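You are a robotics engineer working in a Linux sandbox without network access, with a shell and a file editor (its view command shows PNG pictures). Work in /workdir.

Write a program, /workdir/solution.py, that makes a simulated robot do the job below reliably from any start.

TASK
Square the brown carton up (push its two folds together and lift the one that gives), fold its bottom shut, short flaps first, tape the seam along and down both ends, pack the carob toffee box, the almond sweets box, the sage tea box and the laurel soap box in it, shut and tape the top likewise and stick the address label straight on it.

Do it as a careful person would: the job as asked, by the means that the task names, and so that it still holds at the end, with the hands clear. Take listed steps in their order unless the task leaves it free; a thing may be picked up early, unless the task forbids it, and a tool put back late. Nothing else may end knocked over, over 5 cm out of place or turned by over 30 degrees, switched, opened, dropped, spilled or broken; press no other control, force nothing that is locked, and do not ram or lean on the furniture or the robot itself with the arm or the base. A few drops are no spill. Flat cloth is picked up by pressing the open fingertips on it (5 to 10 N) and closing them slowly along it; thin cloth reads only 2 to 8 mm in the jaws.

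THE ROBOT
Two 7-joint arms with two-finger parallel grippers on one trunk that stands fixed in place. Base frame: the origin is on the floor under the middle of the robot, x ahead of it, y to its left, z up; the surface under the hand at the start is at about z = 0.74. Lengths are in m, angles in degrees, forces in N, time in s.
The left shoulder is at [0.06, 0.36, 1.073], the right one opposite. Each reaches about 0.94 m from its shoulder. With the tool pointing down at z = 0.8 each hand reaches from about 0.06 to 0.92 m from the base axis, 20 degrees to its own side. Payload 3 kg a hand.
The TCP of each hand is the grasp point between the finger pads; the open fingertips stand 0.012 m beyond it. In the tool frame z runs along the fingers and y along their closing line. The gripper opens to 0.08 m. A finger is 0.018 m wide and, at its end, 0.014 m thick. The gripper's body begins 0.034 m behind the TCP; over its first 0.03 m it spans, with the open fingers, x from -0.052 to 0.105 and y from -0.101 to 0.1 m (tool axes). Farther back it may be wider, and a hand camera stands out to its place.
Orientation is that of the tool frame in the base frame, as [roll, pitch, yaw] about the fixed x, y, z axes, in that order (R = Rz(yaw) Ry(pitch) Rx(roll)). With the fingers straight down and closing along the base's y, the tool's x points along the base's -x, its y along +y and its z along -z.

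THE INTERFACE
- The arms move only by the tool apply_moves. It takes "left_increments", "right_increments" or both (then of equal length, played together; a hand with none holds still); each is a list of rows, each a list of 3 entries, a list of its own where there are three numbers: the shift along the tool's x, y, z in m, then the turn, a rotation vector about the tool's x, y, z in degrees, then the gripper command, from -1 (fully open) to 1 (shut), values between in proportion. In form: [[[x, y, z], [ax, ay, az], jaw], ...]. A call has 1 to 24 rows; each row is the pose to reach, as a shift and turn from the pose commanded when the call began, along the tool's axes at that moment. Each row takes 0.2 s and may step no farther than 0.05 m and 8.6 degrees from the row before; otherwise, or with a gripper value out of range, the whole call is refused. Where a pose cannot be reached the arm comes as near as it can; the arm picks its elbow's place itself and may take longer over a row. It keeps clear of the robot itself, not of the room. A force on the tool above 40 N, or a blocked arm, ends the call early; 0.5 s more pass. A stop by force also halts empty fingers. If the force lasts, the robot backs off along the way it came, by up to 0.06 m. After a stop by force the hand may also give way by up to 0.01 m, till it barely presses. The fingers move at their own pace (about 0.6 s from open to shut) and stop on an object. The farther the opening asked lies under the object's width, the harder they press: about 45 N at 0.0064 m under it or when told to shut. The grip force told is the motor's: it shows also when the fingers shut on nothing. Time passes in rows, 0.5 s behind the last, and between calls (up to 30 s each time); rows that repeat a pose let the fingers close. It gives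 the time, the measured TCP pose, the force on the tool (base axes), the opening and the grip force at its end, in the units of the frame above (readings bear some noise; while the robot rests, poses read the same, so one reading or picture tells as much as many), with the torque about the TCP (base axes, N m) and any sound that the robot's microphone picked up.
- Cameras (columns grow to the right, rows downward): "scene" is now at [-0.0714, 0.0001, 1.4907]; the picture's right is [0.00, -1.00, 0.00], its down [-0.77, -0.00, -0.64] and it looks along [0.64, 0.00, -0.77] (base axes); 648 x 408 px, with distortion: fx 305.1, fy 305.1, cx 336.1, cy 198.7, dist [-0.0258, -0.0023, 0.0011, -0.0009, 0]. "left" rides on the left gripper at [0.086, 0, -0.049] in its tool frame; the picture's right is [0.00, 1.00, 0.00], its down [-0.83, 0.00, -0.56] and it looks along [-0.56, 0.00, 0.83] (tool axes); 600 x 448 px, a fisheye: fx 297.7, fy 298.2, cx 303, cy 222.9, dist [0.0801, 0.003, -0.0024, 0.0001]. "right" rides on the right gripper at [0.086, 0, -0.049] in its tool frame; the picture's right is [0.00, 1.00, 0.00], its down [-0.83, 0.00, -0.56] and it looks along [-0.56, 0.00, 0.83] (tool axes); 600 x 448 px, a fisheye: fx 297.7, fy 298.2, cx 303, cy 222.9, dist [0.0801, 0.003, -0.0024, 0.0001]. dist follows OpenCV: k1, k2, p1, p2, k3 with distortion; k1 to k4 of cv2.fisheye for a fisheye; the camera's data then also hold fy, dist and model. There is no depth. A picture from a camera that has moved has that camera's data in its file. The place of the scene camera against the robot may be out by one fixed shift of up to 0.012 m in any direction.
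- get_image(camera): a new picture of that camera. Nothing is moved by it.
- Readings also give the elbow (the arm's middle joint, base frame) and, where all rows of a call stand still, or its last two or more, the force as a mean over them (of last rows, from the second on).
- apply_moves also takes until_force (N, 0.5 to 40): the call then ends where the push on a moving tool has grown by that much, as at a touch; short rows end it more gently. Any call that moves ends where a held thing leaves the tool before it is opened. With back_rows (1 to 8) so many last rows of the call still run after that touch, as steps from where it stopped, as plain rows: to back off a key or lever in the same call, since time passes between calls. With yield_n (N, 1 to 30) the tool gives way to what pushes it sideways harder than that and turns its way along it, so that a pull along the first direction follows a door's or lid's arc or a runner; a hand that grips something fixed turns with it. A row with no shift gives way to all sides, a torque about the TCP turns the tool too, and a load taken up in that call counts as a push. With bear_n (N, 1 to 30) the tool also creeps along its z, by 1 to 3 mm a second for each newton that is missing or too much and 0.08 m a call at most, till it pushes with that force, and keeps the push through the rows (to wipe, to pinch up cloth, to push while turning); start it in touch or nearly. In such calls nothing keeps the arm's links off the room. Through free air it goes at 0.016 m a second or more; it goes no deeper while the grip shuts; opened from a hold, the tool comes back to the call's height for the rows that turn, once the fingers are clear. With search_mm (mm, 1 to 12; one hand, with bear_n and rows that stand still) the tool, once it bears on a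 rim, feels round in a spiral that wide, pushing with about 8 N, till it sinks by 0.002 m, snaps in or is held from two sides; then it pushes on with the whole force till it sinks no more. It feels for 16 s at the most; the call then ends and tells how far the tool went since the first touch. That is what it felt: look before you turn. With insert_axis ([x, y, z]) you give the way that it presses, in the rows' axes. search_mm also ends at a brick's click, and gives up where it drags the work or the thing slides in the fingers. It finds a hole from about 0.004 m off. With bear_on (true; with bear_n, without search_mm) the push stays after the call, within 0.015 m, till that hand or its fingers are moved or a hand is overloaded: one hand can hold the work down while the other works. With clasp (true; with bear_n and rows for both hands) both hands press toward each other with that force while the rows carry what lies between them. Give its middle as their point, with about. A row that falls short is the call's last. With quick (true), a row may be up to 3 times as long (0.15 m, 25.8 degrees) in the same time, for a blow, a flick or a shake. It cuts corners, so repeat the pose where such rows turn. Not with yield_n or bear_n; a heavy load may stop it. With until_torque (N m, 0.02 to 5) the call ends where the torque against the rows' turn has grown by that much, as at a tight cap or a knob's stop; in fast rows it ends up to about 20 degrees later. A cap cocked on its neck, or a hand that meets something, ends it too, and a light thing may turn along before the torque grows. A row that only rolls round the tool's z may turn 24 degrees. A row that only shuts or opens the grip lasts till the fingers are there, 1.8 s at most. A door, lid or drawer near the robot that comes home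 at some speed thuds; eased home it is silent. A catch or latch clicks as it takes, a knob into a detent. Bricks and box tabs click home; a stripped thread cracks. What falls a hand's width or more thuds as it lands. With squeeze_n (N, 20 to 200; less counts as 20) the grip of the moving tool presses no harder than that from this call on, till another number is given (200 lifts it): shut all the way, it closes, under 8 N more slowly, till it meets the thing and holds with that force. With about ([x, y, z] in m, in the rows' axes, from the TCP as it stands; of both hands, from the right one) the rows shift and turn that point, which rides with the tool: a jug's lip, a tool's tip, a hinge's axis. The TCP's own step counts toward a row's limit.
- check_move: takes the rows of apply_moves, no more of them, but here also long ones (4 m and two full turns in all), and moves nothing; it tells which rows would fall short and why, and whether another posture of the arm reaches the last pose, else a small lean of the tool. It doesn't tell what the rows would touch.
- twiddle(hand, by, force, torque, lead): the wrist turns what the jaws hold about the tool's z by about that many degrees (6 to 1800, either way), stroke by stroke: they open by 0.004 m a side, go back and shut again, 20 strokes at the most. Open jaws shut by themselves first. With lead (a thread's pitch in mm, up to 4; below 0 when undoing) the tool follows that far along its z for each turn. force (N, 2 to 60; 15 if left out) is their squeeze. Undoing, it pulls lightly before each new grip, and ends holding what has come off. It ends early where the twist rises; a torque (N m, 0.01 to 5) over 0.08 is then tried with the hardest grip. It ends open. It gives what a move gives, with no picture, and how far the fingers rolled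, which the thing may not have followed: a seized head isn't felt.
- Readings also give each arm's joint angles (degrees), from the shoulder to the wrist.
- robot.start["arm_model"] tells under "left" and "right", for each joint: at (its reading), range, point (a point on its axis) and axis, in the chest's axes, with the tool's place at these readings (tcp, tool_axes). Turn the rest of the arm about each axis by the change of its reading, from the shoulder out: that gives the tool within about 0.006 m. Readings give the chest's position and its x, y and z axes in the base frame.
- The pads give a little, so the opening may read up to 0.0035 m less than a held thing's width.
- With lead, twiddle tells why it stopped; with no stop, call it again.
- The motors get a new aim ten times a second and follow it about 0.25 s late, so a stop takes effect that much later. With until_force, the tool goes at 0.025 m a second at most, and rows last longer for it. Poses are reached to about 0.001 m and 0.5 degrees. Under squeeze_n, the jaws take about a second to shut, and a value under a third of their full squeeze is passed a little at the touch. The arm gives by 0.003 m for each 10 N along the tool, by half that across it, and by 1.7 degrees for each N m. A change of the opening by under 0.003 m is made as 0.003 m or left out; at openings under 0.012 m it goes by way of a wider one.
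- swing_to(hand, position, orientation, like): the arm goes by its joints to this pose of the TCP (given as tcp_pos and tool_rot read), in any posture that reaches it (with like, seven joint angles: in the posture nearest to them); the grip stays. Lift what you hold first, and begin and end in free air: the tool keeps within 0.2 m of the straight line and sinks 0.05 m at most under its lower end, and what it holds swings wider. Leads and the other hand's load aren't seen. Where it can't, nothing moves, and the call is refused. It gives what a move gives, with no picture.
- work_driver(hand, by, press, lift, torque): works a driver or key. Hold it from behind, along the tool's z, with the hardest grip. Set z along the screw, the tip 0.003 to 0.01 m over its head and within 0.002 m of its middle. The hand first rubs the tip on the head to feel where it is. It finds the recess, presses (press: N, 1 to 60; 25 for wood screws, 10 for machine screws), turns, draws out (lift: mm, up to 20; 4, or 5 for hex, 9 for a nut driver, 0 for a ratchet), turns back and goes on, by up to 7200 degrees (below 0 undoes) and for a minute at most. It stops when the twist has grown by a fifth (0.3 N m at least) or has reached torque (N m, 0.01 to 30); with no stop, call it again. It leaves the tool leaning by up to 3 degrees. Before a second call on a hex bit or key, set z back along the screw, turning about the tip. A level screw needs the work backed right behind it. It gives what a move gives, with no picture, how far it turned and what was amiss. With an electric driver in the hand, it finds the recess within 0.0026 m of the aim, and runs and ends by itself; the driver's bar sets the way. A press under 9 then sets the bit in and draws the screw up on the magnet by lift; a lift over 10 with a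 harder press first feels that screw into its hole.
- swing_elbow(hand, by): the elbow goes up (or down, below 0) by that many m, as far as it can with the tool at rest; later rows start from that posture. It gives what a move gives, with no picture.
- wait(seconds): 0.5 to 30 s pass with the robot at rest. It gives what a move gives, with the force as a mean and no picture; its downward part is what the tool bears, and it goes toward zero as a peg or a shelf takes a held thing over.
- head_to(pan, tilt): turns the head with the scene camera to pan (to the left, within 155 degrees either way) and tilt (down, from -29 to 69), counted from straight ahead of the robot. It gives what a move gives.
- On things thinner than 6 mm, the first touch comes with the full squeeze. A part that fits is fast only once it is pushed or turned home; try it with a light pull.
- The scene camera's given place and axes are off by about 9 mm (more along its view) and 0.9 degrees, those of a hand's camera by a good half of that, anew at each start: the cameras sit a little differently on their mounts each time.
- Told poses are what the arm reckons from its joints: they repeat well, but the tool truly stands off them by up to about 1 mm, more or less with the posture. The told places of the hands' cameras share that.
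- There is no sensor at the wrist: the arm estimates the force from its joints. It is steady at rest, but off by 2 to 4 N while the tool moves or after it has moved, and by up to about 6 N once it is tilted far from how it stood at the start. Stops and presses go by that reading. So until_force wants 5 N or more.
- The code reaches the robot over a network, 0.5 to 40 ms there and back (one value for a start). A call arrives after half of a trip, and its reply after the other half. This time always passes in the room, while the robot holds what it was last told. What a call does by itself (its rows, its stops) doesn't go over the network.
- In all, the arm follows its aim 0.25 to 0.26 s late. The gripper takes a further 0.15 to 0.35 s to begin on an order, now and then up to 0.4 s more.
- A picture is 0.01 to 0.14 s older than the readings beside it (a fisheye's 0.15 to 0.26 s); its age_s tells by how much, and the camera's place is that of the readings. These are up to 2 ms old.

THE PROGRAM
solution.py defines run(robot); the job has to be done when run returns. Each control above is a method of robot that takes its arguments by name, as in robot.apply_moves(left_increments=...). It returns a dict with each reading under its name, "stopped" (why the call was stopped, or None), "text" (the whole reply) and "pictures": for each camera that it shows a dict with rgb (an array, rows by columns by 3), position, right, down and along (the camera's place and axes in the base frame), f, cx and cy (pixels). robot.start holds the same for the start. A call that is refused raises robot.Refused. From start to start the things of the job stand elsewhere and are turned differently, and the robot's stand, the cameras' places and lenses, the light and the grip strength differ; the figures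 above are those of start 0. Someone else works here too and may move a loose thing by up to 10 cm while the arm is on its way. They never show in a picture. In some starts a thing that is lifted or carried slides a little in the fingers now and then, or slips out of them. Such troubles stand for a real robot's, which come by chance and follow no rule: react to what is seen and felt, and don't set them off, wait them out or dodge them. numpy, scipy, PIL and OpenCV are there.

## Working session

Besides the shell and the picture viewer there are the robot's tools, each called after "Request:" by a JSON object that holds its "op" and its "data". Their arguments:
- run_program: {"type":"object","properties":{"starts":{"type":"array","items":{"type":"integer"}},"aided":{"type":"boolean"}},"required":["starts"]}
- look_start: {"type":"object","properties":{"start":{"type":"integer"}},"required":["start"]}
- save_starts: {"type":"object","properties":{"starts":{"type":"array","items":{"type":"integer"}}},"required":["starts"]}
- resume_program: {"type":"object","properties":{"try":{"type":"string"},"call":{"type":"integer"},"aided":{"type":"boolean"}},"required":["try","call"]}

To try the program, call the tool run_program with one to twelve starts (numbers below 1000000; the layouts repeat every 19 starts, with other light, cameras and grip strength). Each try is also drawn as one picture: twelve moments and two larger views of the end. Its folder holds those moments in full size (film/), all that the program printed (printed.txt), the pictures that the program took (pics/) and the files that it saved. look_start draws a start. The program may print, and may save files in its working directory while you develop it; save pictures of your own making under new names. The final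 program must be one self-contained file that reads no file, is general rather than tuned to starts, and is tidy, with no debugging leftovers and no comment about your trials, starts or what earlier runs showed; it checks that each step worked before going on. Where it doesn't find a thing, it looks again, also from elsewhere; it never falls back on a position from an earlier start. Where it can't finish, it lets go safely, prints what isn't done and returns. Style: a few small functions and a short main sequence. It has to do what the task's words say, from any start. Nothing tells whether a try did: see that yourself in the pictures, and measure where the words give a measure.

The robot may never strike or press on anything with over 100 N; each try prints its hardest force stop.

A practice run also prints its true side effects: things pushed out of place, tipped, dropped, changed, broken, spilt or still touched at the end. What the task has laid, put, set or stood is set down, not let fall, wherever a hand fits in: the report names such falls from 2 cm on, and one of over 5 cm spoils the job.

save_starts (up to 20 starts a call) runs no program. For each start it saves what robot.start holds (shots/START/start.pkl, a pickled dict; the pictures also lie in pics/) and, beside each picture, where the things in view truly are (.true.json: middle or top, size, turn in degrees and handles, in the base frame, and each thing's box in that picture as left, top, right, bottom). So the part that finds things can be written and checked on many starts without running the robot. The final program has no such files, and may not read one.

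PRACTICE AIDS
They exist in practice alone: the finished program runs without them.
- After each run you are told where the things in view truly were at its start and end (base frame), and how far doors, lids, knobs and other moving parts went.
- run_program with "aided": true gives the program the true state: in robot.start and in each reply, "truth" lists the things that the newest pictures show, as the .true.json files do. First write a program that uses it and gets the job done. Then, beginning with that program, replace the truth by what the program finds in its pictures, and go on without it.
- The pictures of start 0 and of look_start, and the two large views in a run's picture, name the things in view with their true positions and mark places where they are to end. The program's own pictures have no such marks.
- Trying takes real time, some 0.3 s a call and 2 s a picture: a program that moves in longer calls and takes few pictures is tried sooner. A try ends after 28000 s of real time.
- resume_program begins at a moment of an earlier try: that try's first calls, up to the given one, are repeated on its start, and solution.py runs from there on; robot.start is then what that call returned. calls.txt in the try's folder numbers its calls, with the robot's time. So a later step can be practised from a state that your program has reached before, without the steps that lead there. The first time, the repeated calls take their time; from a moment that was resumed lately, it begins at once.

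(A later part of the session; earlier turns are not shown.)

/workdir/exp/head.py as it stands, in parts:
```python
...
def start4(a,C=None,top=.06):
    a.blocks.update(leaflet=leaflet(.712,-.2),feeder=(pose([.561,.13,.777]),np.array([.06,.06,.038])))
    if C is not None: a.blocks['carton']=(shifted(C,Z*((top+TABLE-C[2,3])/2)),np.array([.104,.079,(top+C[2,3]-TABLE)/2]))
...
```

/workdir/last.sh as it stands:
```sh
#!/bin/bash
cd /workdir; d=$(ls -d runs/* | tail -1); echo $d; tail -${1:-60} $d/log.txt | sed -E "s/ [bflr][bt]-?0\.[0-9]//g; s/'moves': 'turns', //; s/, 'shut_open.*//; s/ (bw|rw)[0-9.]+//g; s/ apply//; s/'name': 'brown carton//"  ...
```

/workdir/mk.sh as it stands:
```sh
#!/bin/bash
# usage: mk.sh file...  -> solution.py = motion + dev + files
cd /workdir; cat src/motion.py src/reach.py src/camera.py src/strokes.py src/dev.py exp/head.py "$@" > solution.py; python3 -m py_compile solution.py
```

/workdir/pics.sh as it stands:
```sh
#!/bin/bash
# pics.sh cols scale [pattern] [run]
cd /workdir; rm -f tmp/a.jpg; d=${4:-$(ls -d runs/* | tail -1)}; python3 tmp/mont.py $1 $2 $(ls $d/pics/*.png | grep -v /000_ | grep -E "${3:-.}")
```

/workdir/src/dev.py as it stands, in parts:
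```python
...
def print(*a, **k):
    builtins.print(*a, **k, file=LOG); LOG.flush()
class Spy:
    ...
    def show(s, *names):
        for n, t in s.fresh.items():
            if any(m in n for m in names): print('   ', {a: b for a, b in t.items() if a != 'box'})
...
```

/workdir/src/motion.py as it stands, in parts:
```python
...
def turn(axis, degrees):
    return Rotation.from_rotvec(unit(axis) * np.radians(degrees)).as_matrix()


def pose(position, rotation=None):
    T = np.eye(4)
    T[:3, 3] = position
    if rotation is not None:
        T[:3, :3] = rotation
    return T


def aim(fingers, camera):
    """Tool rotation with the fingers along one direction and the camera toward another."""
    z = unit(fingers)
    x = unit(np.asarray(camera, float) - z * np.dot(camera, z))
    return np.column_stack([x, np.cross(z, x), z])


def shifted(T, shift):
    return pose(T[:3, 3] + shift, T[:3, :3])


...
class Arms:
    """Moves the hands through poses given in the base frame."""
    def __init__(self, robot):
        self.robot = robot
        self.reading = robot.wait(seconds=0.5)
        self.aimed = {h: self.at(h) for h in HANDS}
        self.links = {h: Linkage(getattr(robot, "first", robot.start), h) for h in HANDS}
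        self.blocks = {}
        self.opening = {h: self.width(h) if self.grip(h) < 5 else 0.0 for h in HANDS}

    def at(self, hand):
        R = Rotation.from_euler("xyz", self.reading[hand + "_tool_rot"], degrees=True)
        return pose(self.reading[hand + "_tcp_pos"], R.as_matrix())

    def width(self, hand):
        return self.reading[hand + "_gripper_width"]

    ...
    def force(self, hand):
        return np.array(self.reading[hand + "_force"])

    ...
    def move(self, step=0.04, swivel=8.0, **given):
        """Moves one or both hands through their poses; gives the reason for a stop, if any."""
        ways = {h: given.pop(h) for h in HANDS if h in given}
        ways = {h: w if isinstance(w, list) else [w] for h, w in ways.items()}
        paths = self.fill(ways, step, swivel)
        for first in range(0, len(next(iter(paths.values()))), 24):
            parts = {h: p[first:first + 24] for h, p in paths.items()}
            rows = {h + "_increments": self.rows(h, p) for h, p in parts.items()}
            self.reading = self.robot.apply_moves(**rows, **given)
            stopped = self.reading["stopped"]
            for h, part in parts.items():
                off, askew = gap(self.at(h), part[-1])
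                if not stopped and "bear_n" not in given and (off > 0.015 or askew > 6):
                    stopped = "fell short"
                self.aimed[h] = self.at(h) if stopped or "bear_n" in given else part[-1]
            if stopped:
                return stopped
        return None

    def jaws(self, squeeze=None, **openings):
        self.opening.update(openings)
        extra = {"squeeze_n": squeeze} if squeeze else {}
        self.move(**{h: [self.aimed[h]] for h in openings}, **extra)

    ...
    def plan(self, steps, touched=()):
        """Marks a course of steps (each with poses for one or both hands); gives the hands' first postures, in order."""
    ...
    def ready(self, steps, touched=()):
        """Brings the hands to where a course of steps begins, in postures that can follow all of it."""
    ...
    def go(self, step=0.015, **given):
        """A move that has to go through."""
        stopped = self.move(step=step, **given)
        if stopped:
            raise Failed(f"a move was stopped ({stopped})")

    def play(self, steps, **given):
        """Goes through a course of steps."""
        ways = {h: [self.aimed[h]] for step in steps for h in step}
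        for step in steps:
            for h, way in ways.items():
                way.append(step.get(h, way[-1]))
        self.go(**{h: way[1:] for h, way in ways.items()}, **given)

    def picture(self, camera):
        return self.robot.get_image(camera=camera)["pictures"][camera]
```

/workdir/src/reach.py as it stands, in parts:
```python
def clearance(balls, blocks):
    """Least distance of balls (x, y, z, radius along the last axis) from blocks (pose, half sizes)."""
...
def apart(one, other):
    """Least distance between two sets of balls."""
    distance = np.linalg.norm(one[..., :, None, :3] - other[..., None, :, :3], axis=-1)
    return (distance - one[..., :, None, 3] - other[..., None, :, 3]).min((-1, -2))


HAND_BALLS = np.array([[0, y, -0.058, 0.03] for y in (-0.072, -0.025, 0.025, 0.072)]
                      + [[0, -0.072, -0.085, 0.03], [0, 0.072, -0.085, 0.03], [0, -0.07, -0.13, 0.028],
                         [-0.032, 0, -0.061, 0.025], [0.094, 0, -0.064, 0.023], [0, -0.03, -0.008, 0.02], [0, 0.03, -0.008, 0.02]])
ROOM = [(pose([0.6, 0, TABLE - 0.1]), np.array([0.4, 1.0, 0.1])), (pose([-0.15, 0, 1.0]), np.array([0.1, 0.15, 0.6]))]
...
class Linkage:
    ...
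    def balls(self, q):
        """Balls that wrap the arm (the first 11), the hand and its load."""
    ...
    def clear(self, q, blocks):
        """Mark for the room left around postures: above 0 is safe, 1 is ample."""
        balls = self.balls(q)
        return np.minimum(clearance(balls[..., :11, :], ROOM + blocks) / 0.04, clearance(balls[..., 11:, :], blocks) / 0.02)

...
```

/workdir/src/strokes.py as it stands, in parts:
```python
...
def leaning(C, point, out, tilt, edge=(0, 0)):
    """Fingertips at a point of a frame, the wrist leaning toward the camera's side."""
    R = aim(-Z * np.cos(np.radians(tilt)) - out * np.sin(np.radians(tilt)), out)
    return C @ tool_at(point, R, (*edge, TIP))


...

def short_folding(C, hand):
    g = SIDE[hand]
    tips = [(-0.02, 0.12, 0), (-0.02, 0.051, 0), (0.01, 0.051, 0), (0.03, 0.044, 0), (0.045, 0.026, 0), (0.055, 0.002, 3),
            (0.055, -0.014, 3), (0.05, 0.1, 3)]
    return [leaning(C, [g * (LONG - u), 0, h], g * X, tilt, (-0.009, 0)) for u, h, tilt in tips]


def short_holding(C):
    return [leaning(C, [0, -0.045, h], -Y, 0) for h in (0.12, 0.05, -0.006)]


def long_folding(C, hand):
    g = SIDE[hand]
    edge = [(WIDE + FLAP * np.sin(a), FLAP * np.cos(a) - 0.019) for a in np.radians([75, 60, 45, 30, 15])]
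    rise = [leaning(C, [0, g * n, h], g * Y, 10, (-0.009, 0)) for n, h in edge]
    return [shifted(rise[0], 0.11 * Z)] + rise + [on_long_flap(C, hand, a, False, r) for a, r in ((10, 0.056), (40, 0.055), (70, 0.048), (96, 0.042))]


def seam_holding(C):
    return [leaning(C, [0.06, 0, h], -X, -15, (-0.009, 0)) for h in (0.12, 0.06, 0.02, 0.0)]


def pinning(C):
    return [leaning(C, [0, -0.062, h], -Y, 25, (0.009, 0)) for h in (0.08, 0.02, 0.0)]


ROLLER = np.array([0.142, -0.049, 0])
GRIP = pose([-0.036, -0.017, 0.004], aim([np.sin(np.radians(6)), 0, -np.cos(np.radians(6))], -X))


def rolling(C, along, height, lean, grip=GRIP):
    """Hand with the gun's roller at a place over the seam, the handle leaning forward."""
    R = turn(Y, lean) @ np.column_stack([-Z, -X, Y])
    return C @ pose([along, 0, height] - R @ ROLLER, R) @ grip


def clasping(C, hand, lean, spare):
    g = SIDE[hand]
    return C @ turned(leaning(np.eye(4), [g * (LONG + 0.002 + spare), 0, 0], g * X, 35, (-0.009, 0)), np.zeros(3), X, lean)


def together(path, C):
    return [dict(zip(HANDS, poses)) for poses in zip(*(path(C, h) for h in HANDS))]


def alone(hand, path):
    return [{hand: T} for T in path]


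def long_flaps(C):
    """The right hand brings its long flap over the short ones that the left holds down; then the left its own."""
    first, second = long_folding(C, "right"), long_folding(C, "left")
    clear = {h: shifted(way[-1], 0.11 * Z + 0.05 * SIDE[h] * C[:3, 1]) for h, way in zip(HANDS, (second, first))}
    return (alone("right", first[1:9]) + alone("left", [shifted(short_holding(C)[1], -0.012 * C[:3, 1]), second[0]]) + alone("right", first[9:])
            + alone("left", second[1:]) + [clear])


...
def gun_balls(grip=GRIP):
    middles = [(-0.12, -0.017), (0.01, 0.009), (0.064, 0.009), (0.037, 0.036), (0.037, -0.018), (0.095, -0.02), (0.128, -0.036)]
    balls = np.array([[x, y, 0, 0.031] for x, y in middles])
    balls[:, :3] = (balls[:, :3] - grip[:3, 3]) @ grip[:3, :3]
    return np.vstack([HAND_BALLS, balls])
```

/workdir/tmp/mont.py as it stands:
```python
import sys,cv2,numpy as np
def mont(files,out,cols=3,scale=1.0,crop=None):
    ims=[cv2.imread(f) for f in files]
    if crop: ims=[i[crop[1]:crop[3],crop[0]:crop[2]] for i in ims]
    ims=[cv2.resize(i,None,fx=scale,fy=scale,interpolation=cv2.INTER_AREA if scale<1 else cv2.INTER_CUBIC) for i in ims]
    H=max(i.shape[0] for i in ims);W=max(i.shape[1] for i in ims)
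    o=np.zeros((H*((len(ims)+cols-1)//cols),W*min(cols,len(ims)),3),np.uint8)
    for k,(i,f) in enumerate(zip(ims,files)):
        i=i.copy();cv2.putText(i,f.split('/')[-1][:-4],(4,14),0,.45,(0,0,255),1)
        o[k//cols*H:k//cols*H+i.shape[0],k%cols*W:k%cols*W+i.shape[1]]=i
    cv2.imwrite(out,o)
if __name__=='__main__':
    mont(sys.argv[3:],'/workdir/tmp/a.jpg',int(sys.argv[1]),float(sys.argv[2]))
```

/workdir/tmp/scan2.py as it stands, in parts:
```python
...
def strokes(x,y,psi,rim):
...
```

View /workdir/tmp/a.jpg

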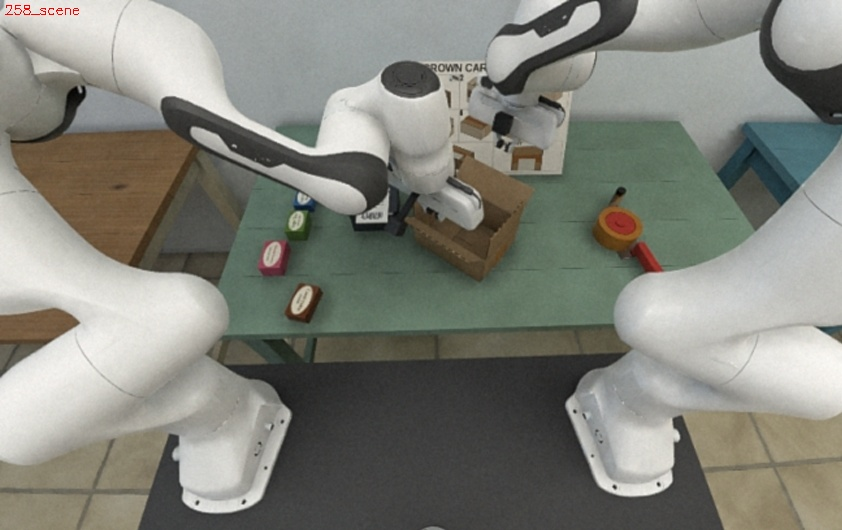

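```bash
cd /workdir
python3 - <<'E'
import json,pickle,numpy as np
for n in range(19):
    T={t['name']:t for t in pickle.load(open(f'/workdir/shots/{n}/start.pkl','rb')).get('truth',[])}
    for cam in ('scene','left','right'):
        d=json.load(open(f'/workdir/shots/{n}/pics/000_{cam}.true.json')); T.update({t['name']:t for t in (d if isinstance(d,list) else d['things'])})
    f=lambda k:('%4.0f %4.0f %4.0f'%(T[k]['centre'][0]*1000,T[k]['centre'][1]*1000,T[k].get('yaw',0))) if k in T else ' '*14
    print('%2d'%n,'|'.join(f(k) for k in ('brown carton','carob toffee box','almond sweets box','sage tea box','laurel soap box','label feeder','red tape gun','leaflet')))
E
ls runs/002_start2/pics
```

```text
 0  557 -233 -113| 452  -58  -88| 396  173  113| 393   41   93| 500  209  101| 671  -11 -116|              |              
 1  614 -239  -81| 423  -16 -120| 442  165 -138| 550  -44  -77| 436 -267  -50| 695  -48  -91| 573 -595  -10|              
 2  405 -175  -90| 333  -25 -179| 368  108  166| 503  -34 -175| 390  211   57| 561   80  -90| 444 -556   10| 809 -250  -90
 3  405 -175  -90| 282  -33   -5| 290  152  -76| 442   12  -52| 468  212  -92| 561   80  -90|              |              
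 4  405 -125  -90| 296  278  166| 301  123 -172| 426   55 -107| 419  171   22| 561  130  -90|              | 809 -200  -90
 5  362 -209  -68| 306   54   44| 490  230   71| 429  -15   95| 456   93  122| 619   74  -79| 459 -529    6|              
 6  590 -213  -79| 449   21  -71| 530  200 -133| 613  -43  147| 554   68  -16| 775  -27  -81|              |              
 7  586 -197  177| 380  117  -91| 371  218  -93| 556  210  173| 469    4  -49| 661   80  -90|              |              
 8  485 -140 -119| 360   62  -75| 424  171    0| 429  303 -130| 499   69 -133|              |              | 810 -104  -91
 9  385 -112  -72| 375  104  130| 346  261  -72| 552   95   80| 452  247  108| 612  226 -101| 498 -414   27| 817 -207  -88
10  416 -182  -20| 502   68  -11| 393  173   -2| 381   28  -57| 513  166   71| 656   55  -74| 479 -515   -4|              
11  361 -209   -4| 318   47  163| 304  174  144| 423   -2 -170| 412  171  -77| 616   24  -82| 439 -521    3| 829 -227  -92
12  587 -189  -70| 486   11  -21| 390  108  156| 546  127  172| 657  190  -46| 710   32 -104|              |              
13  445 -181  -68| 333   19  -92| 386  112  -11| 476   89  -80| 479  218   46| 625  182  -89|              |              
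14  350 -180  -91| 302   -3  175| 300  110  141| 419   -8 -133| 436  149  -95| 571   83 -108| 473 -645   10| 674 -242 -102
15  390 -270 -105| 430   43   35| 300   66  -98| 474  188   -8| 409  -61   44| 612  -63  -90| 525 -621   22|              
16  419 -182   21| 340  122 -116| 372  275  -60| 535  131   -4| 437   84  119| 515  301  -57| 600 -468   -8|              
17  445 -275  -10| 316 -119  -73| 314   80  -41| 409  -29  -81| 425   98  120| 583  -49 -103| 512 -633   11|              
18  532 -261  -42| 454  -63 -156| 413   45  173| 566  -42 -150| 522   70  -30| 718   55 -116|              |              
000_left.json
000_left.png
000_right.json
000_right.png
000_scene.json
000_scene.png
002_right.json
002_right.png
004_right.json
004_right.png
006_right.json
006_right.png
009_right.json
009_right.png
011_right.json
011_right.png
013_right.json
013_right.png
016_right.json
016_right.png
018_right.json
018_right.png
020_left.json
020_left.png
023_left.json
023_left.png
025_left.json
025_left.png
```

```bash
cd /workdir && python3 tmp/mont.py 4 0.62 runs/002_start2/pics/0{02,04,06,09,11,13,16,18}_right.png runs/002_start2/pics/0{20,23,25}_left.png
```

```text
(no output)
```

View /workdir/tmp/a.jpg

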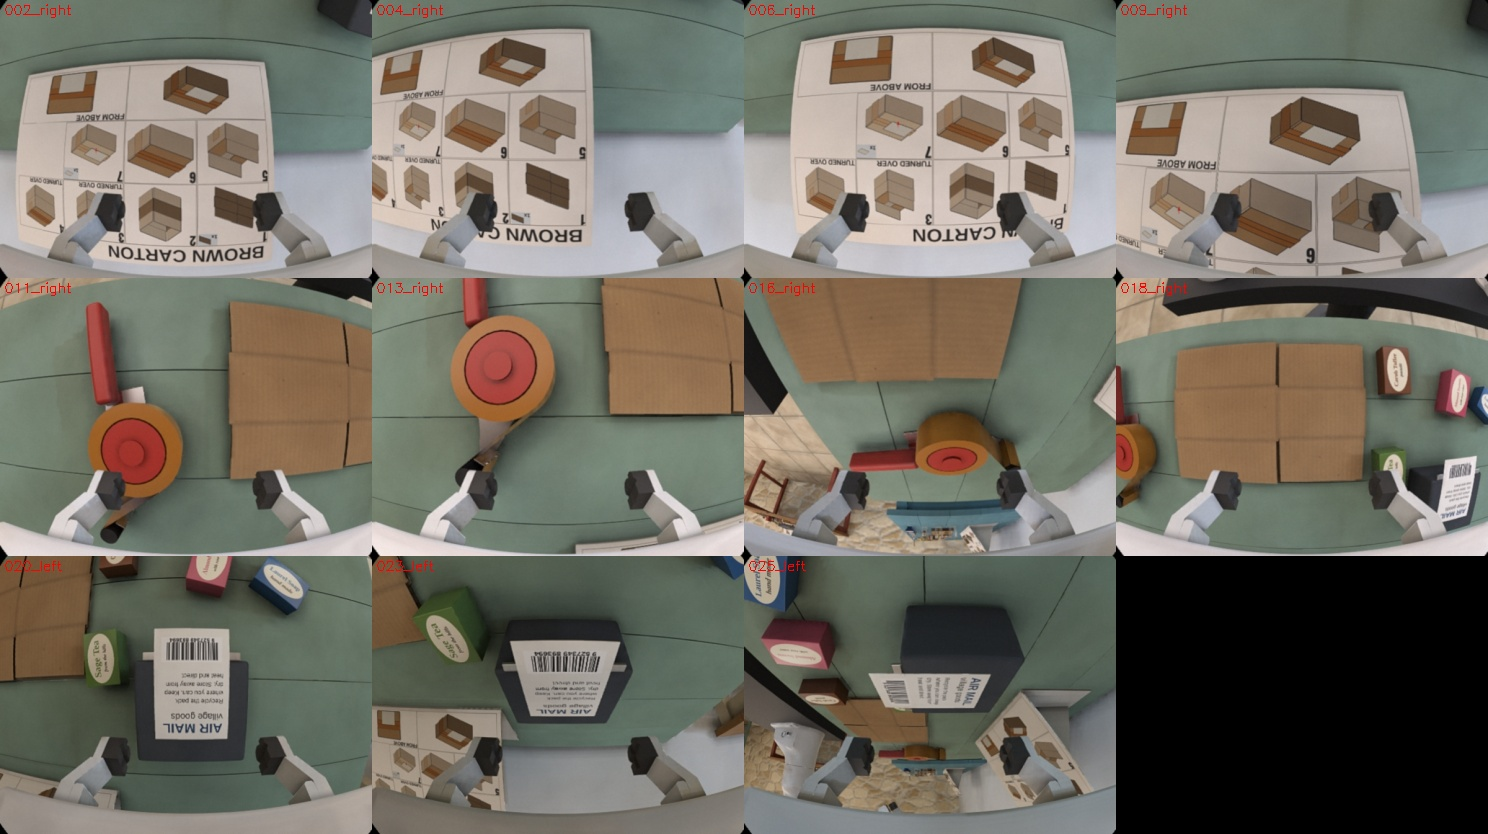

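```bash
cd /workdir && cat exp/open.py exp/e7.py; sed -n '/^def main/,$p' runs/022_start4/solution.py; sed -n '/^def main/,$p' runs/042_start4/solution.py; cut -c1-170 runs/042_start4/log.txt | sed -E 's/ (bb|fb|lb|rb|lw)[0-9.]+//g'
```

```text
def groove(A,u,th,w=.04,tilt=15,push=0,press=0):
    t=np.radians(th); k=np.radians(tilt)
    off=.002+.002*np.sin(t) if th<90 else .004/np.tan(t/2)
    reach=w/np.cos(k) if th<90-tilt else w*np.sin(t+k)/np.sin(t)
    inner=A+u*(.2+.15*np.cos(t)+off-reach-push)+Z*(.008+.15*np.sin(t)-press)
    R=aim(-Z*np.cos(k)-u*np.sin(k),np.cross(u,Z))
    side=-np.sign(R[:,1]@u)
    return tool_at(inner,R,(0,side*w/2,TIP))
def stop(A,u,tilt,back=0):
    k=np.radians(tilt); R=aim(-Z*np.cos(k)+u*np.sin(k),-u)
    return tool_at(A-u*(.002+back)+Z*(.002+.018*np.sin(k)),R,(-.009,0,TIP))
def groove(A,u,th,w=.04,tilt=15,push=0,press=0):
    t=np.radians(th); k=np.radians(tilt)
    off=.002+.002*np.sin(t) if th<90 else .004/np.tan(t/2)
    reach=w/np.cos(k) if th<90-tilt else w*np.sin(t+k)/np.sin(t)
    inner=A+u*(.2+.15*np.cos(t)+off-reach-push)+Z*(.008+.15*np.sin(t)-press)
    R=aim(-Z*np.cos(k)-u*np.sin(k),np.cross(u,Z))
    side=-np.sign(R[:,1]@u)
    return tool_at(inner,R,(0,side*w/2,TIP))
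def stop(A,u,tilt,back=0):
    k=np.radians(tilt); R=aim(-Z*np.cos(k)+u*np.sin(k),-u)
    return tool_at(A-u*(.002+back)+Z*(.002+.018*np.sin(k)),R,(-.009,0,TIP))
def main(r):
    a=Arms(r); r.verbose=1
    c=np.array([.405,-.125,TABLE]); u=-Y; A=c-u*.1
    a.opening.update(left=.04,right=.04)
    L=stop(A,u,0,.015); R=groove(A,u,2,push=-.015,press=-.002)
    a.move(left=shifted(L,Z*.1),right=shifted(R,Z*.1))
    a.move(left=L,right=R,step=.01)
    a.move(left=stop(A,u,0),right=groove(A,u,2,press=-.002),step=.005)
    for th,push,press,tl,back in ((2,.008,-.002,0,0),(2,.016,-.002,0,0),(5,.022,-.002,0,0),(8,.022,-.001,0,0),(12,.018,0,0,0),(17,.013,0,0,0),(25,.009,0,0,0),(35,.006,0,8,0),(50,.005,0,20,0),(65,.004,0,23,0),(78,.004,.002,23,0),(85,.004,.005,23,.004),(92,.003,.006,23,.016),(98,.002,.006,23,.04)):
        s=a.move(left=stop(A,u,tl,back),right=groove(A,u,th,push=push,press=press),step=.006); print(th)
        if s: return
    a.move(left=shifted(a.aimed['left'],-u*.1+Z*.15))
    for th in (110,122,134,144,153,140,125,110,100,90):
        s=a.move(right=groove(A,u,th,press=.005),step=.008); print(th)
        if s: return
    a.move(right=shifted(a.aimed['right'],Z*.03+u*.01),step=.005); r.show('wall','carton')
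    a.move(right=shifted(a.aimed['right'],Z*.1+u*.1))
    a.picture('scene')
def main(r):
    a=Arms(r); r.verbose=1
    c=np.array([.407,-.122,TABLE]); u=-Y; A=c-u*.1
    a.opening.update(left=.04,right=.04)
    for dwell in (0,20,0):
        for th in (134,):
            a.move(right=[groove(A,u,t,press=.004) for t in ((85,100,115,125,132) if r.n>3 else (132,))],step=.008)
        if dwell: a.rest(dwell)
        a.move(right=[groove(A,u,t,press=.003) for t in (120,105,90,78)],step=.008)
        a.move(right=shifted(a.aimed['right'],Z*.006+u*.02),step=.005); a.rest(1); r.show('wall')
        a.move(right=groove(A,u,76,press=.006),step=.005)
    a.move(right=shifted(a.aimed['right'],Z*.1+u*.1))
    a.picture('scene')
def main(r):
    a=Arms(r); r.verbose=1
    C=pose([.432,-.1275,.907],turn(Z,230)); start4(a,C); a.links['right'].load=gun_balls()
    a.opening['left']=.064
    P=lambda s,h,al:rolling(C,s,h,al)
    def go(*w,step=.006):
        a.go(right=list(w),step=step,swivel=3); F=C[:3,:3].T@a.force('right'); print('   F',F.round(1),'T',(C[:3,:3].T@a.reading['right_torque']).round(2),'roller',((np.linalg.inv(C)@a.at('right')@np.linalg.inv(GRIP))@np.r_[ROLLER,1])[:3])
    a.go(left=shifted(seam_holding(C)[-1],-.008*Z),step=.004)
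    go(P(-.12,-.05,0)); go(P(-.111,-.05,0),step=.003); go(P(-.111,-.025,0)); go(P(-.111,0,0))
    go(P(-.109,.007,2),P(-.104,.011,5),P(-.095,.010,8)); go(P(-.08,.009,10))
    a.picture('left')
    a.play(alone('left',seam_holding(C)[1:2]+pinning(C)[:1])); a.picture('left'); a.picture('scene'); r.show('gun','left wall','tape')
#1 253s wait L[0.398 -0.170 0.925] F[-1.5 0.9 10.1] w64 R[0.541 -0.003 1.045] F[-3.3 -4.5 -1.4] w22 bt1.4 bw90.1 ft0.6 rt0.0 rw89.9
#2 255s apply L[0.398 -0.170 0.922] F[1.0 4.6 28.2] w63 bt1.4 bw90.1 ft0.6 rt0.0 rw89.9
#3 256s apply R[0.533 -0.013 1.035] F[-3.6 -2.4 -2.5] w22 bt1.4 bw90.1 ft0.6 rt0.0 rw89.9
   F [ 4.2 -1.2 -2.5] T [ 0.24  0.03 -0.15] roller [-0.1199 -0.0005 -0.0501]
#4 257s apply R[0.528 -0.019 1.035] F[-0.7 1.1 -2.0] w22 bt1.4 bw90.1 ft0.6 rt0.0 rw89.9
   F [-0.4 -1.2 -2. ] T [ 0.33  0.68 -0.07] roller [-0.1158  0.0002 -0.0505]
#5 258s apply R[0.528 -0.019 1.060] F[-0.8 0.6 -3.7] w22 bt1.5 bw90.1 ft0.6 rt0.0 rw89.9 heard: rip
   F [ 0.1 -1.  -3.7] T [ 0.14  0.65 -0.19] roller [-0.1157  0.     -0.0255]
#6 260s apply R[0.527 -0.020 1.085] F[-1.0 1.2 -1.8] w22 bt1.5 bw90.1 ft0.6 rt0.0 rw89.9
   F [-0.3 -1.5 -1.8] T [ 0.36  0.33 -0.01] roller [-0.1148  0.0004 -0.0002]
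#7 262s apply R[0.501 -0.050 1.101] F[-0.6 0.9 6.1] w22 bt1.4 bw90.1 ft0.6 rt0.0 rw89.9 heard: rip
   F [-0.3 -1.   6.1] T [ 0.29  0.52 -0.01] roller [-0.1004 -0.0004  0.0127]
#8 264s apply R[0.487 -0.067 1.101] F[-2.0 -1.7 11.1] w22 bt1.4 bw90.1 ft0.6 rt0.0 rw89.9 heard: rip
   F [ 2.6 -0.4 11.1] T [ 0.22  0.34 -0.15] roller [-0.0821 -0.0006  0.0132]
#9 pic left bw90.1 rt0.0 rw89.9
#10 266s apply L[0.383 -0.152 0.982] F[-0.6 -0.5 -0.3] w64 bw90.1 rt0.0 rw89.9 stopped in row 11 (left hand): the force on the tool pas
Traceback (most recent call last):
  File "solution.py", line 551, in run
    main(spy)
    ~~~~^^^^^
  File "solution.py", line 583, in main
    a.play(alone('left',seam_holding(C)[1:2]+pinning(C)[:1])); a.picture('left'); a.picture('scene'); r.show('gun','left wall','tape')
    ~~~~~~^^^^^^^^^^^^^^^^^^^^^^^^^^^^^^^^^^^^^^^^^^^^^^^^^^^
  File "solution.py", line 220, in play
    self.go(**{h: way[1:] for h, way in ways.items()}, **given)
    ~~~~~~~^^^^^^^^^^^^^^^^^^^^^^^^^^^^^^^^^^^^^^^^^^^^^^^^^^^^
  File "solution.py", line 212, in go
    raise Failed(f"a move was stopped ({stopped})")
<run_path>.Failed: a move was stopped (stopped in row 11 (left hand): the force on the tool passed its limit at 52 N (the readings are from after the stop) (hand on the o

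END 10
```

```bash
cd /workdir && python3 - <<'E'
import re
s=open('src/strokes.py').read()
s=s.replace('''def short_folding(C, hand):''','''def short_folding(C, hand, dip=0.014):''').replace("(0.055, -0.014, 3)","(0.055, -dip, 3)")
a=s.index('def seam_holding'); b=s.index('ROLLER =')
s=s[:a]+'''def seam_holding(C):
    """The left hand holds both long flaps shut, and leaves sideways."""
    places = [(0.06, 0, 0.12), (0.06, 0, 0.06), (0.06, 0, 0.02), (0.06, 0, -0.005), (0.06, 0, 0.02), (0.08, -0.2, 0.05)]
    return [leaning(C, place, -X, -15, (-0.009, 0)) for place in places]


def pinning(C):
    """The left hand comes in behind the gun and holds the carton down."""
    places = [(-0.06, -0.2, 0.1), (-0.06, -0.08, 0.08), (-0.06, 0, 0.03), (-0.06, 0, 0.01), (-0.06, 0, -0.004), (-0.06, 0, 0.12)]
    return [leaning(C, place, -X, 10) for place in places]


'''+s[b:]
s=s.replace('''def clasping(C''','''def first_end(C):
    places = [(-0.16, 0.1, 0), (-0.135, -0.03, 0), (-0.125, -0.05, 0), (-0.111, -0.05, 0), (-0.111, 0, 0), (-0.109, 0.007, 2),
              (-0.104, 0.011, 5), (-0.095, 0.01, 8), (-0.08, 0.009, 10)]
    return [rolling(C, *place) for place in places]


def second_end(C):
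    places = [(0.085, 0.009, 10), (0.1, 0.009, 10), (0.11, 0.011, 20), (0.117, 0.006, 40), (0.117, -0.003, 50), (0.109, -0.012, 50),
              (0.109, -0.066, 50), (0.11, -0.066, 40), (0.113, -0.066, 36), (0.14, -0.06, 36), (0.15, 0.1, 20)]
    return [rolling(C, *place) for place in places]


def clasping(C''')
open('src/strokes.py','w').write(s)
s=open('src/reach.py').read()
s=s.replace('''        return np.minimum(clearance(balls[..., :11, :], ROOM + blocks) / 0.04, clearance(balls[..., 11:, :], blocks) / 0.02)''','''        arm, hand = balls[..., :11, :], balls[..., 11:, :]
        return np.min([clearance(arm, ROOM + blocks) / 0.04, clearance(hand, blocks) / 0.02, apart(arm[..., :3, :], hand) / 0.03], 0)''')
open('src/reach.py','w').write(s)
s=open('src/motion.py').read()
s=s.replace('''            stopped = self.reading["stopped"]
''','''            self.heard += self.reading.get("heard") or ""
            stopped = self.reading["stopped"]
''').replace('''        self.blocks = {}
''','''        self.blocks = {}
        self.heard = ""
''')
open('src/motion.py','w').write(s)
E
cat > exp/e22.py <<'E'
def take_gun(a,r):
    a.opening['right']=.045
    g=r.truth['red tape gun']; T=pose(g['centre'],turn(Z,g['yaw']))@GRIP
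    a.ready(alone('right',[shifted(T,Z*.2),T,shifted(T,Z*.28)]),['carton'])
    a.go(right=shifted(T,Z*.06),step=.03); a.go(right=T,step=.007)
    a.jaws(200,right=0); assert a.width('right')>.018
    a.go(right=shifted(T,Z*.05),step=.01); a.go(right=shifted(T,Z*.28),step=.03); a.links['right'].load=gun_balls()
    return T
def tape(a,r,C):
    def where(): print('   F',(C[:3,:3].T@a.force('right')).round(1),'roller',((np.linalg.inv(C)@a.at('right')@np.linalg.inv(GRIP))@np.r_[ROLLER,1])[:3],(np.linalg.inv(C)@np.r_[r.truth['brown carton']['centre'],1])[:2])
    ho,pi,f,s=seam_holding(C),pinning(C),first_end(C),second_end(C)
    a.opening['left']=.064
    a.ready(alone('left',ho[:4])+alone('right',f)+alone('left',ho[4:])+alone('right',s[:1])+alone('left',pi[:5])+alone('right',s[1:])+alone('left',pi[5:]),['carton'])
    a.go(left=ho[1:3]); a.go(left=ho[3],step=.005)
    a.go(right=f[1:3]); a.go(right=f[3],step=.004); where(); a.go(right=f[4:],step=.006,swivel=3); where()
    a.go(left=ho[4:],step=.025); a.go(right=s[0],step=.01); where()
    a.go(left=pi[:2],step=.035); a.go(left=pi[2:4]); a.go(left=pi[4],step=.004)
    a.go(right=s[1:6],step=.006,swivel=3); where(); a.go(right=s[6],step=.006); where(); a.heard=''
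    for T in s[7:9]:
        if 'snap' not in a.heard: a.go(right=T,swivel=2); where()
    a.go(right=s[9:],step=.02); a.go(left=pi[5])
def put_gun(a,T):
    a.ready(alone('right',[shifted(T,.2*Z),shifted(T,.06*Z)]),['carton'])
    a.go(right=shifted(T,.06*Z),step=.03); a.go(right=shifted(T,.008*Z),step=.008); a.go(right=shifted(T,.002*Z),step=.003)
    a.jaws(right=.05); a.go(right=shifted(T,.06*Z),step=.015); a.links['right'].load=HAND_BALLS; a.go(right=shifted(T,.25*Z),step=.04)
def main(r):
    a=Arms(r); r.verbose=1
    C=pose([.469,-.098,.833],turn(Z,230)); start4(a,C,.07)
    a.go(left=pose([.55,.45,1.1],a.aimed['left'][:3,:3]),step=.04)
    x,y,yaw,high,end,under=(.296,.278,166,.032,-1,.035)
    a.opening['right']=.075; z=.748+under+high+.002
    P=C@pose([end*.042,0,z-.833],aim(-Z,-end*X)); opts=[]
    for f in (0,180):
        G=pose([x,y,.74+high+.001],aim(-Z,turn(Z,yaw+f)@X)); G2=pose([x,y,.97],G[:3,:3]); P2=shifted(P,(.97-z)*Z)
        opts.append(alone('right',[shifted(G,.1*Z),G,G2,P2,P]))
    st=max(opts,key=lambda st:a.plan(st,['carton'])[0]); G,G2=st[1]['right'],st[2]['right']
    a.ready(st,['carton'])
    a.go(right=shifted(G,.03*Z),step=.03); a.go(right=G,step=.008); a.jaws(20,right=0); a.go(right=[G2,P2],step=.03)
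    a.go(right=shifted(P,(.86-z)*Z),step=.025); a.go(right=P,step=.006); a.jaws(right=.062); a.go(right=P2,step=.02); a.picture('right')
    a.opening.update(left=.012,right=.012)
    sh=together(lambda C,h:short_folding(C,h,.011),C); lo=long_flaps(C); ho=alone('right',long_folding(C,'right')[:1])+alone('left',short_holding(C))
    a.ready(sh+ho+lo,['carton'])
    a.play(sh[1:4]); a.play(sh[4:6]); a.play(sh[6:7],step=.005); a.play(sh[7:])
    a.opening.update(left=.08)
    a.play(ho[:2],step=.04); a.play(ho[2:])
    a.play(lo[:8]); a.play(lo[8:10]); a.opening.update(left=.012); a.play(lo[10:-1]); a.play(lo[-1:]); r.show('left wall')
    T=take_gun(a,r); tape(a,r,C); start4(a,C,0); put_gun(a,T); a.picture('scene'); a.picture('left')
E
./mk.sh exp/e22.py
```

```text
(no output)
```

Request:
{"op": "resume_program", "data": {"try": "048_start4", "call": 239, "aided": true}}

```text
start 4: the program ran to its end; ended at 615 s after 61 calls; force stops 0; side effects: none; picture: runs/049_start4/film.png
truly, at the start (base frame, m): brown carton middle [0.405, -0.125, 0.742], turned -90.0 degrees; carob toffee box middle [0.296, 0.278, 0.756], turned 166.0 degrees; brown carton inside top [0.365, -0.125, 0.818], turned -90.0 degrees; almond sweets box middle [0.301, 0.123, 0.758], turned -172.0 degrees; sage tea box middle [0.426, 0.055, 0.76], turned -107.0 degrees; laurel soap box middle [0.419, 0.171, 0.755], turned 22.0 degrees; address label middle [0.535, 0.13, 0.815], turned -90.0 degrees; brown carton back top flap middle [0.489, -0.275, 0.751], turned to 0.0 degrees (shut 90.0, open 0.0); brown carton front top flap middle [0.489, -0.125, 0.742], turned to 0.0 degrees (shut 90.0, open 0.0); brown carton back wall middle [0.405, -0.275, 0.751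], turned to 178.0 degrees (shut 90.0, open 0.0); brown carton left top flap middle [0.485, -0.1, 0.748], turned to 0.0 degrees (shut 90.0, open 0.0); brown carton left wall middle [0.405, -0.1, 0.748], turned to 2.0 degrees (shut 90.0, open 0.0); leaflet middle [0.809, -0.2, 0.873], turned -90.0 degrees; brown carton back bottom flap middle [0.321, -0.275, 0.751], turned to 0.0 degrees (shut 90.0, open 0.0); label feeder middle [0.561, 0.13, 0.777], turned -90.0 degrees; brown carton front bottom flap middle [0.321, -0.125, 0.742], turned to 0.0 degrees (shut 90.0, open 0.0)
truly, at the end (base frame, m): brown carton middle [0.412, -0.048, 0.787], turned 50.0 degrees; address label middle [0.535, 0.131, 0.815], turned -90.0 degrees; brown carton right top flap middle [0.512, -0.049, 0.829], turned to 90.0 degrees (shut 90.0, open 0.0); brown carton front top flap middle [0.442, -0.072, 0.833], turned to 90.3 degrees (shut 90.0, open 0.0); brown carton back top flap middle [0.501, -0.122, 0.833], turned to 90.3 degrees (shut 90.0, open 0.0); brown carton right wall middle [0.537, -0.019, 0.787], turned to 89.9 degrees (shut 90.0, open 0.0); brown carton left top flap middle [0.43, -0.146, 0.829], turned to 90.0 degrees (shut 90.0, open 0.0); brown carton back wall middle [0.53, -0.147, 0.787], turned to 90.1 degrees (shut 90.0, open 0.0); brown carton left wall middle [0.406, -0.175, 0.787], turned to 89.9 degrees (shut 90.0, open 0.0); red tape gun middle [0.44, -0.508, 0.769], turned 10.0 degrees; label feeder middle [0.561, 0.131, 0.777], turned -90.0 degrees; leaflet middle [0.809, -0.2, 0.873], turned -90.0 degrees
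truly, parts that move: brown carton back top flap turns from 90 (shut) to 0 (open) degrees: 0 at the start, -62.4 to 90.3 on the way, 90.3 at the end; brown carton front top flap turns from 90 (shut) to 0 (open) degrees: 0 at the start, -59 to 90.3 on the way, 90.3 at the end; brown carton back wall turns from 90 (shut) to 0 (open) degrees: 178 at the start, 90.1 to 178 on the way, 90.1 at the end; brown carton left top flap turns from 90 (shut) to 0 (open) degrees: 0 at the start, 0 to 98.2 on the way, 90 at the end; brown carton left wall turns from 90 (shut) to 0 (open) degrees: 2 at the start, 2 to 89.9 on the way, 89.9 at the end; brown carton back bottom flap turns from 90 (shut) to 0 (open) degrees: 0 at the start, 0 to 90.2 on the way, 90 at the end; brown carton front bottom flap turns from 90 (shut) to 0 (open) degrees: 0 at the start, 0 to 90.2 on the way, 90 at the end; brown carton right top flap turns from 90 (shut) to 0 (open) degrees: -0 at the start, -0 to 99.4 on the way, 90 at the end
```

```bash
cd /workdir && W=170 ./last.sh 100 | sed -E "s/ (bb|fb|lb|rb|lw)[0-9.]+//g; s/'size.*'yaw'/yaw/; s/, 'foot.*//; s/, 'axis.*//; s/L\[[^]]*\] //; s/R\[[^]]*\] /R/"; ./pics.sh 2 1 '_(left|right|scene)'
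```

```text
runs/049_start4
#1 469s wait F[-0.7 -1.3 -0.3] w62 RF[0.8 -1.7 0.5] w12 bt-45.8 ft-45.6
#2 473s F[-0.5 -0.1 0.4] w62 bt-45.8 ft-45.6
ready [1.   0.58 1.83] [('l', 0), ('r', 0)]
#3 478s RF[0.0 -1.4 1.8] w75 ft-45.6
#4 479s RF[0.0 -1.0 0.6] w75 ft-45.6
#5 480s RF[0.9 -1.5 0.2] w75 ft-45.6
#6 482s RF[1.1 -1.3 -0.1] w49 ft-45.6
#7 487s RF[0.4 0.4 0.4] w49 bt-45.8 ft-45.6
#8 489s RF[-0.2 -1.1 -1.3] w49 bt-45.8 ft-45.6
#9 491s RF[-1.2 0.0 0.6] w49 bt-46.1 ft-46.2
#10 492s RF[-1.2 0.1 1.2] w62 bt-46.0 ft-46.2
#11 494s RF[-0.8 0.3 0.2] w62 bt-45.8 ft-45.6
#12 pic right bt-45.8 ft-45.6
ready [0.97 0.7  0.29] [('r', 0), ('l', 0)]
#13 496s RF[-0.8 0.3 1.8] w32 bt-45.8 ft-45.6
#14 499s F[-1.3 1.2 -0.2] w12 bt-45.8 ft-45.6
#15 502s F[3.4 3.9 2.1] w12 RF[-2.7 -2.9 4.0] w12 bt-45.8 ft-45.6 lt32.6 rt31.6
#16 503s F[2.1 1.8 5.1] w12 RF[-4.3 -3.1 4.7] w12 bt-45.8 ft-45.6 lt85.3 rt83.9
#17 504s F[-0.2 2.1 8.5] w12 RF[-6.1 -5.4 15.0] w12 lt98.2 rt99.4
#18 507s F[-0.7 1.4 0.5] w12 RF[-2.3 -1.4 1.0] w12 bt-45.8 ft-45.6 lt49.2 rt49.6
#19 514s F[1.6 -0.1 -0.1] w80 RF[0.7 -1.5 1.2] w12 bt-45.8 ft-45.6 lt49.2 rt49.6
#20 516s F[-1.7 1.5 8.4] w79 bt-45.7 ft-45.5 lt92.5 rt92.6
#21 523s RF[3.0 -4.6 6.4] w12 bt67.1 ft-45.5 lt93.2 rt93.2
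#22 526s F[1.3 -0.8 -0.5] w80 bt67.6 ft-45.5 lt88.2 rt88.3
#23 532s F[-1.3 1.6 7.7] w12 RF[-5.4 -0.1 17.8] w12 bt90.3 ft67.8 lt90.0 rt90.0
#24 532s F[-8.0 5.3 10.2] w12 RF[-0.4 -2.3 15.4] w12 bt90.3 ft90.3 lt90.0 rt90.0
#25 535s F[0.8 -1.0 -1.5] w12 RF[-1.6 -1.4 1.3] w12 bt45.3 ft42.2 lt86.4 rt86.5
    { left wall', 'centre': [0.405, -0.176, 0.787]
ready [1.   0.81 2.68] [('r', 1), ('l', 0)]
#26 540s RF[-0.6 0.0 1.1] w45 bt45.3 ft42.2 lt86.4 rt86.5
#27 541s RF[-0.4 -0.6 0.6] w45 bt45.3 ft42.2 lt86.4 rt86.5
#28 543s RF[-0.9 -1.2 0.6] w45 bt45.3 ft42.2 lt86.4 rt86.5
#29 545s RF[0.0 -1.0 0.5] w45 bt45.3 ft42.2 lt86.4 rt86.5
#30 547s RF[0.2 -0.4 -0.2] w22 bt45.3 ft42.2 lt86.4 rt86.5
#31 548s RF[0.0 0.0 -4.7] w22 bt45.3 ft42.2 lt86.4 rt86.5
#32 550s RF[0.7 -1.5 -5.0] w22 bt45.3 ft42.2 lt86.4 rt86.5
ready [0.96 0.45 0.37] [('r', array([-12.,  58.,  63.,  59.,  34., 101.,  86.])), ('l', 0)]
#33 553s RF[-1.4 -0.9 -4.2] w22 bt45.3 ft42.2 lt86.4 rt86.5
#34 558s swing RF[-3.1 -1.4 -1.3] w22 bt45.3 ft42.2 lt86.4 rt86.5
#35 559s RF[-2.9 -2.2 -0.4] w22 bt45.3 ft42.2 lt86.4 rt86.5
#36 562s F[-0.7 0.9 -0.6] w64 bt45.3 ft42.2 lt86.4 rt86.5
#37 564s F[-0.1 0.1 6.0] w64 bt66.0 ft65.8 lt88.1 rt88.2
#38 565s F[-1.1 -0.3 15.5] w63 bt90.0 ft90.0 lt89.7 rt89.7
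#39 568s RF[-2.7 -1.9 -2.7] w22 bt90.0 ft90.0 lt89.7 rt89.7
#40 569s RF[1.4 3.0 -3.2] w22 bt90.0 ft90.0 lt89.7 rt89.7 heard: rip
   F [-3.2 -0.9 -3.2] roller [-0.1177 -0.0015 -0.0496] [-0.0017 -0.0758]
#41 574s RF[-1.7 -0.5 10.2] w22 bt90.3 ft90.3 lt90.0 rt90.0 heard: snap, rip, rip, rip
   F [ 1.5 -1.  10.2] roller [-0.0807 -0.0012  0.013 ] [-0.0017 -0.0758]
#42 577s F[-0.2 -0.4 0.4] w64 bt90.3 ft90.3 lt90.0 rt90.0
#43 581s RF[-2.3 -1.7 10.1] w22 bt90.3 ft90.3 lt90.0 rt90.0 heard: rip, rip, rip, rip
   F [ 2.8 -0.7 10.1] roller [ 0.0851 -0.0013  0.0129] [-0.0017 -0.0758]
#44 583s F[-2.5 0.5 0.4] w64 bt90.3 ft90.3 lt90.0 rt90.0
#45 586s F[-0.8 -0.3 0.0] w64 bt90.3 ft90.3 lt90.0 rt90.0
#46 587s F[-4.9 1.2 14.8] w64 bt90.3 ft90.3 lt90.0 rt90.0
#47 592s RF[-3.6 -3.4 -1.9] w22 bt90.3 ft90.3 lt90.0 rt90.0
#48 594s RF[-5.3 -4.1 -1.7] w22 bt90.3 ft90.3 lt90.0 rt90.0
   F [ 6.5 -1.4 -1.7] roller [ 0.113  -0.0016 -0.0125] [-0.0017 -0.0758]
#49 597s RF[-7.1 -6.0 -2.0] w22 bt90.3 ft90.3 lt90.0 rt90.0
   F [ 9.2 -1.6 -2. ] roller [ 0.1131 -0.0016 -0.0667] [-0.0017 -0.0758]
#50 598s RF[-8.7 -9.4 1.5] w22 bt90.3 ft90.3 lt90.0 rt90.0 heard: snap
   F [12.8 -0.6  1.5] roller [ 0.115  -0.0018 -0.0652] [-0.0017 -0.0758]
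#51 601s RF[-4.3 -3.8 -4.5] w22 bt90.3 ft90.3 lt90.0 rt90.0
#52 603s F[-0.3 -0.2 0.1] w64 bt90.3 ft90.3 lt90.0 rt90.0
ready [1.   0.86 2.66] [('r', 0), ('l', 0)]
#53 606s RF[0.1 1.6 -3.2] w22 bt90.3 ft90.3 lt90.0 rt90.0
#54 608s RF[-0.3 -1.8 -3.9] w22 bt90.3 ft90.3 lt90.0 rt90.0
#55 610s RF[0.1 -1.0 -4.3] w22 bt90.3 ft90.3 lt90.0 rt90.0
#56 611s RF[0.2 -0.2 -3.1] w22 bt90.3 ft90.3 lt90.0 rt90.0
#57 612s RF[-0.6 -0.9 0.2] w50 bt90.3 ft90.3 lt90.0 rt90.0
#58 613s RF[-0.2 0.0 1.4] w50 bt90.3 ft90.3 lt90.0 rt90.0
#59 615s RF[0.0 -0.7 -1.3] w50 bt90.3 ft90.3 lt90.0 rt90.0
#60 pic scene bt90.3 ft90.3 lt90.0 rt90.0
#61 pic left bt90.3 ft90.3 lt90.0 rt90.0
END 61
```

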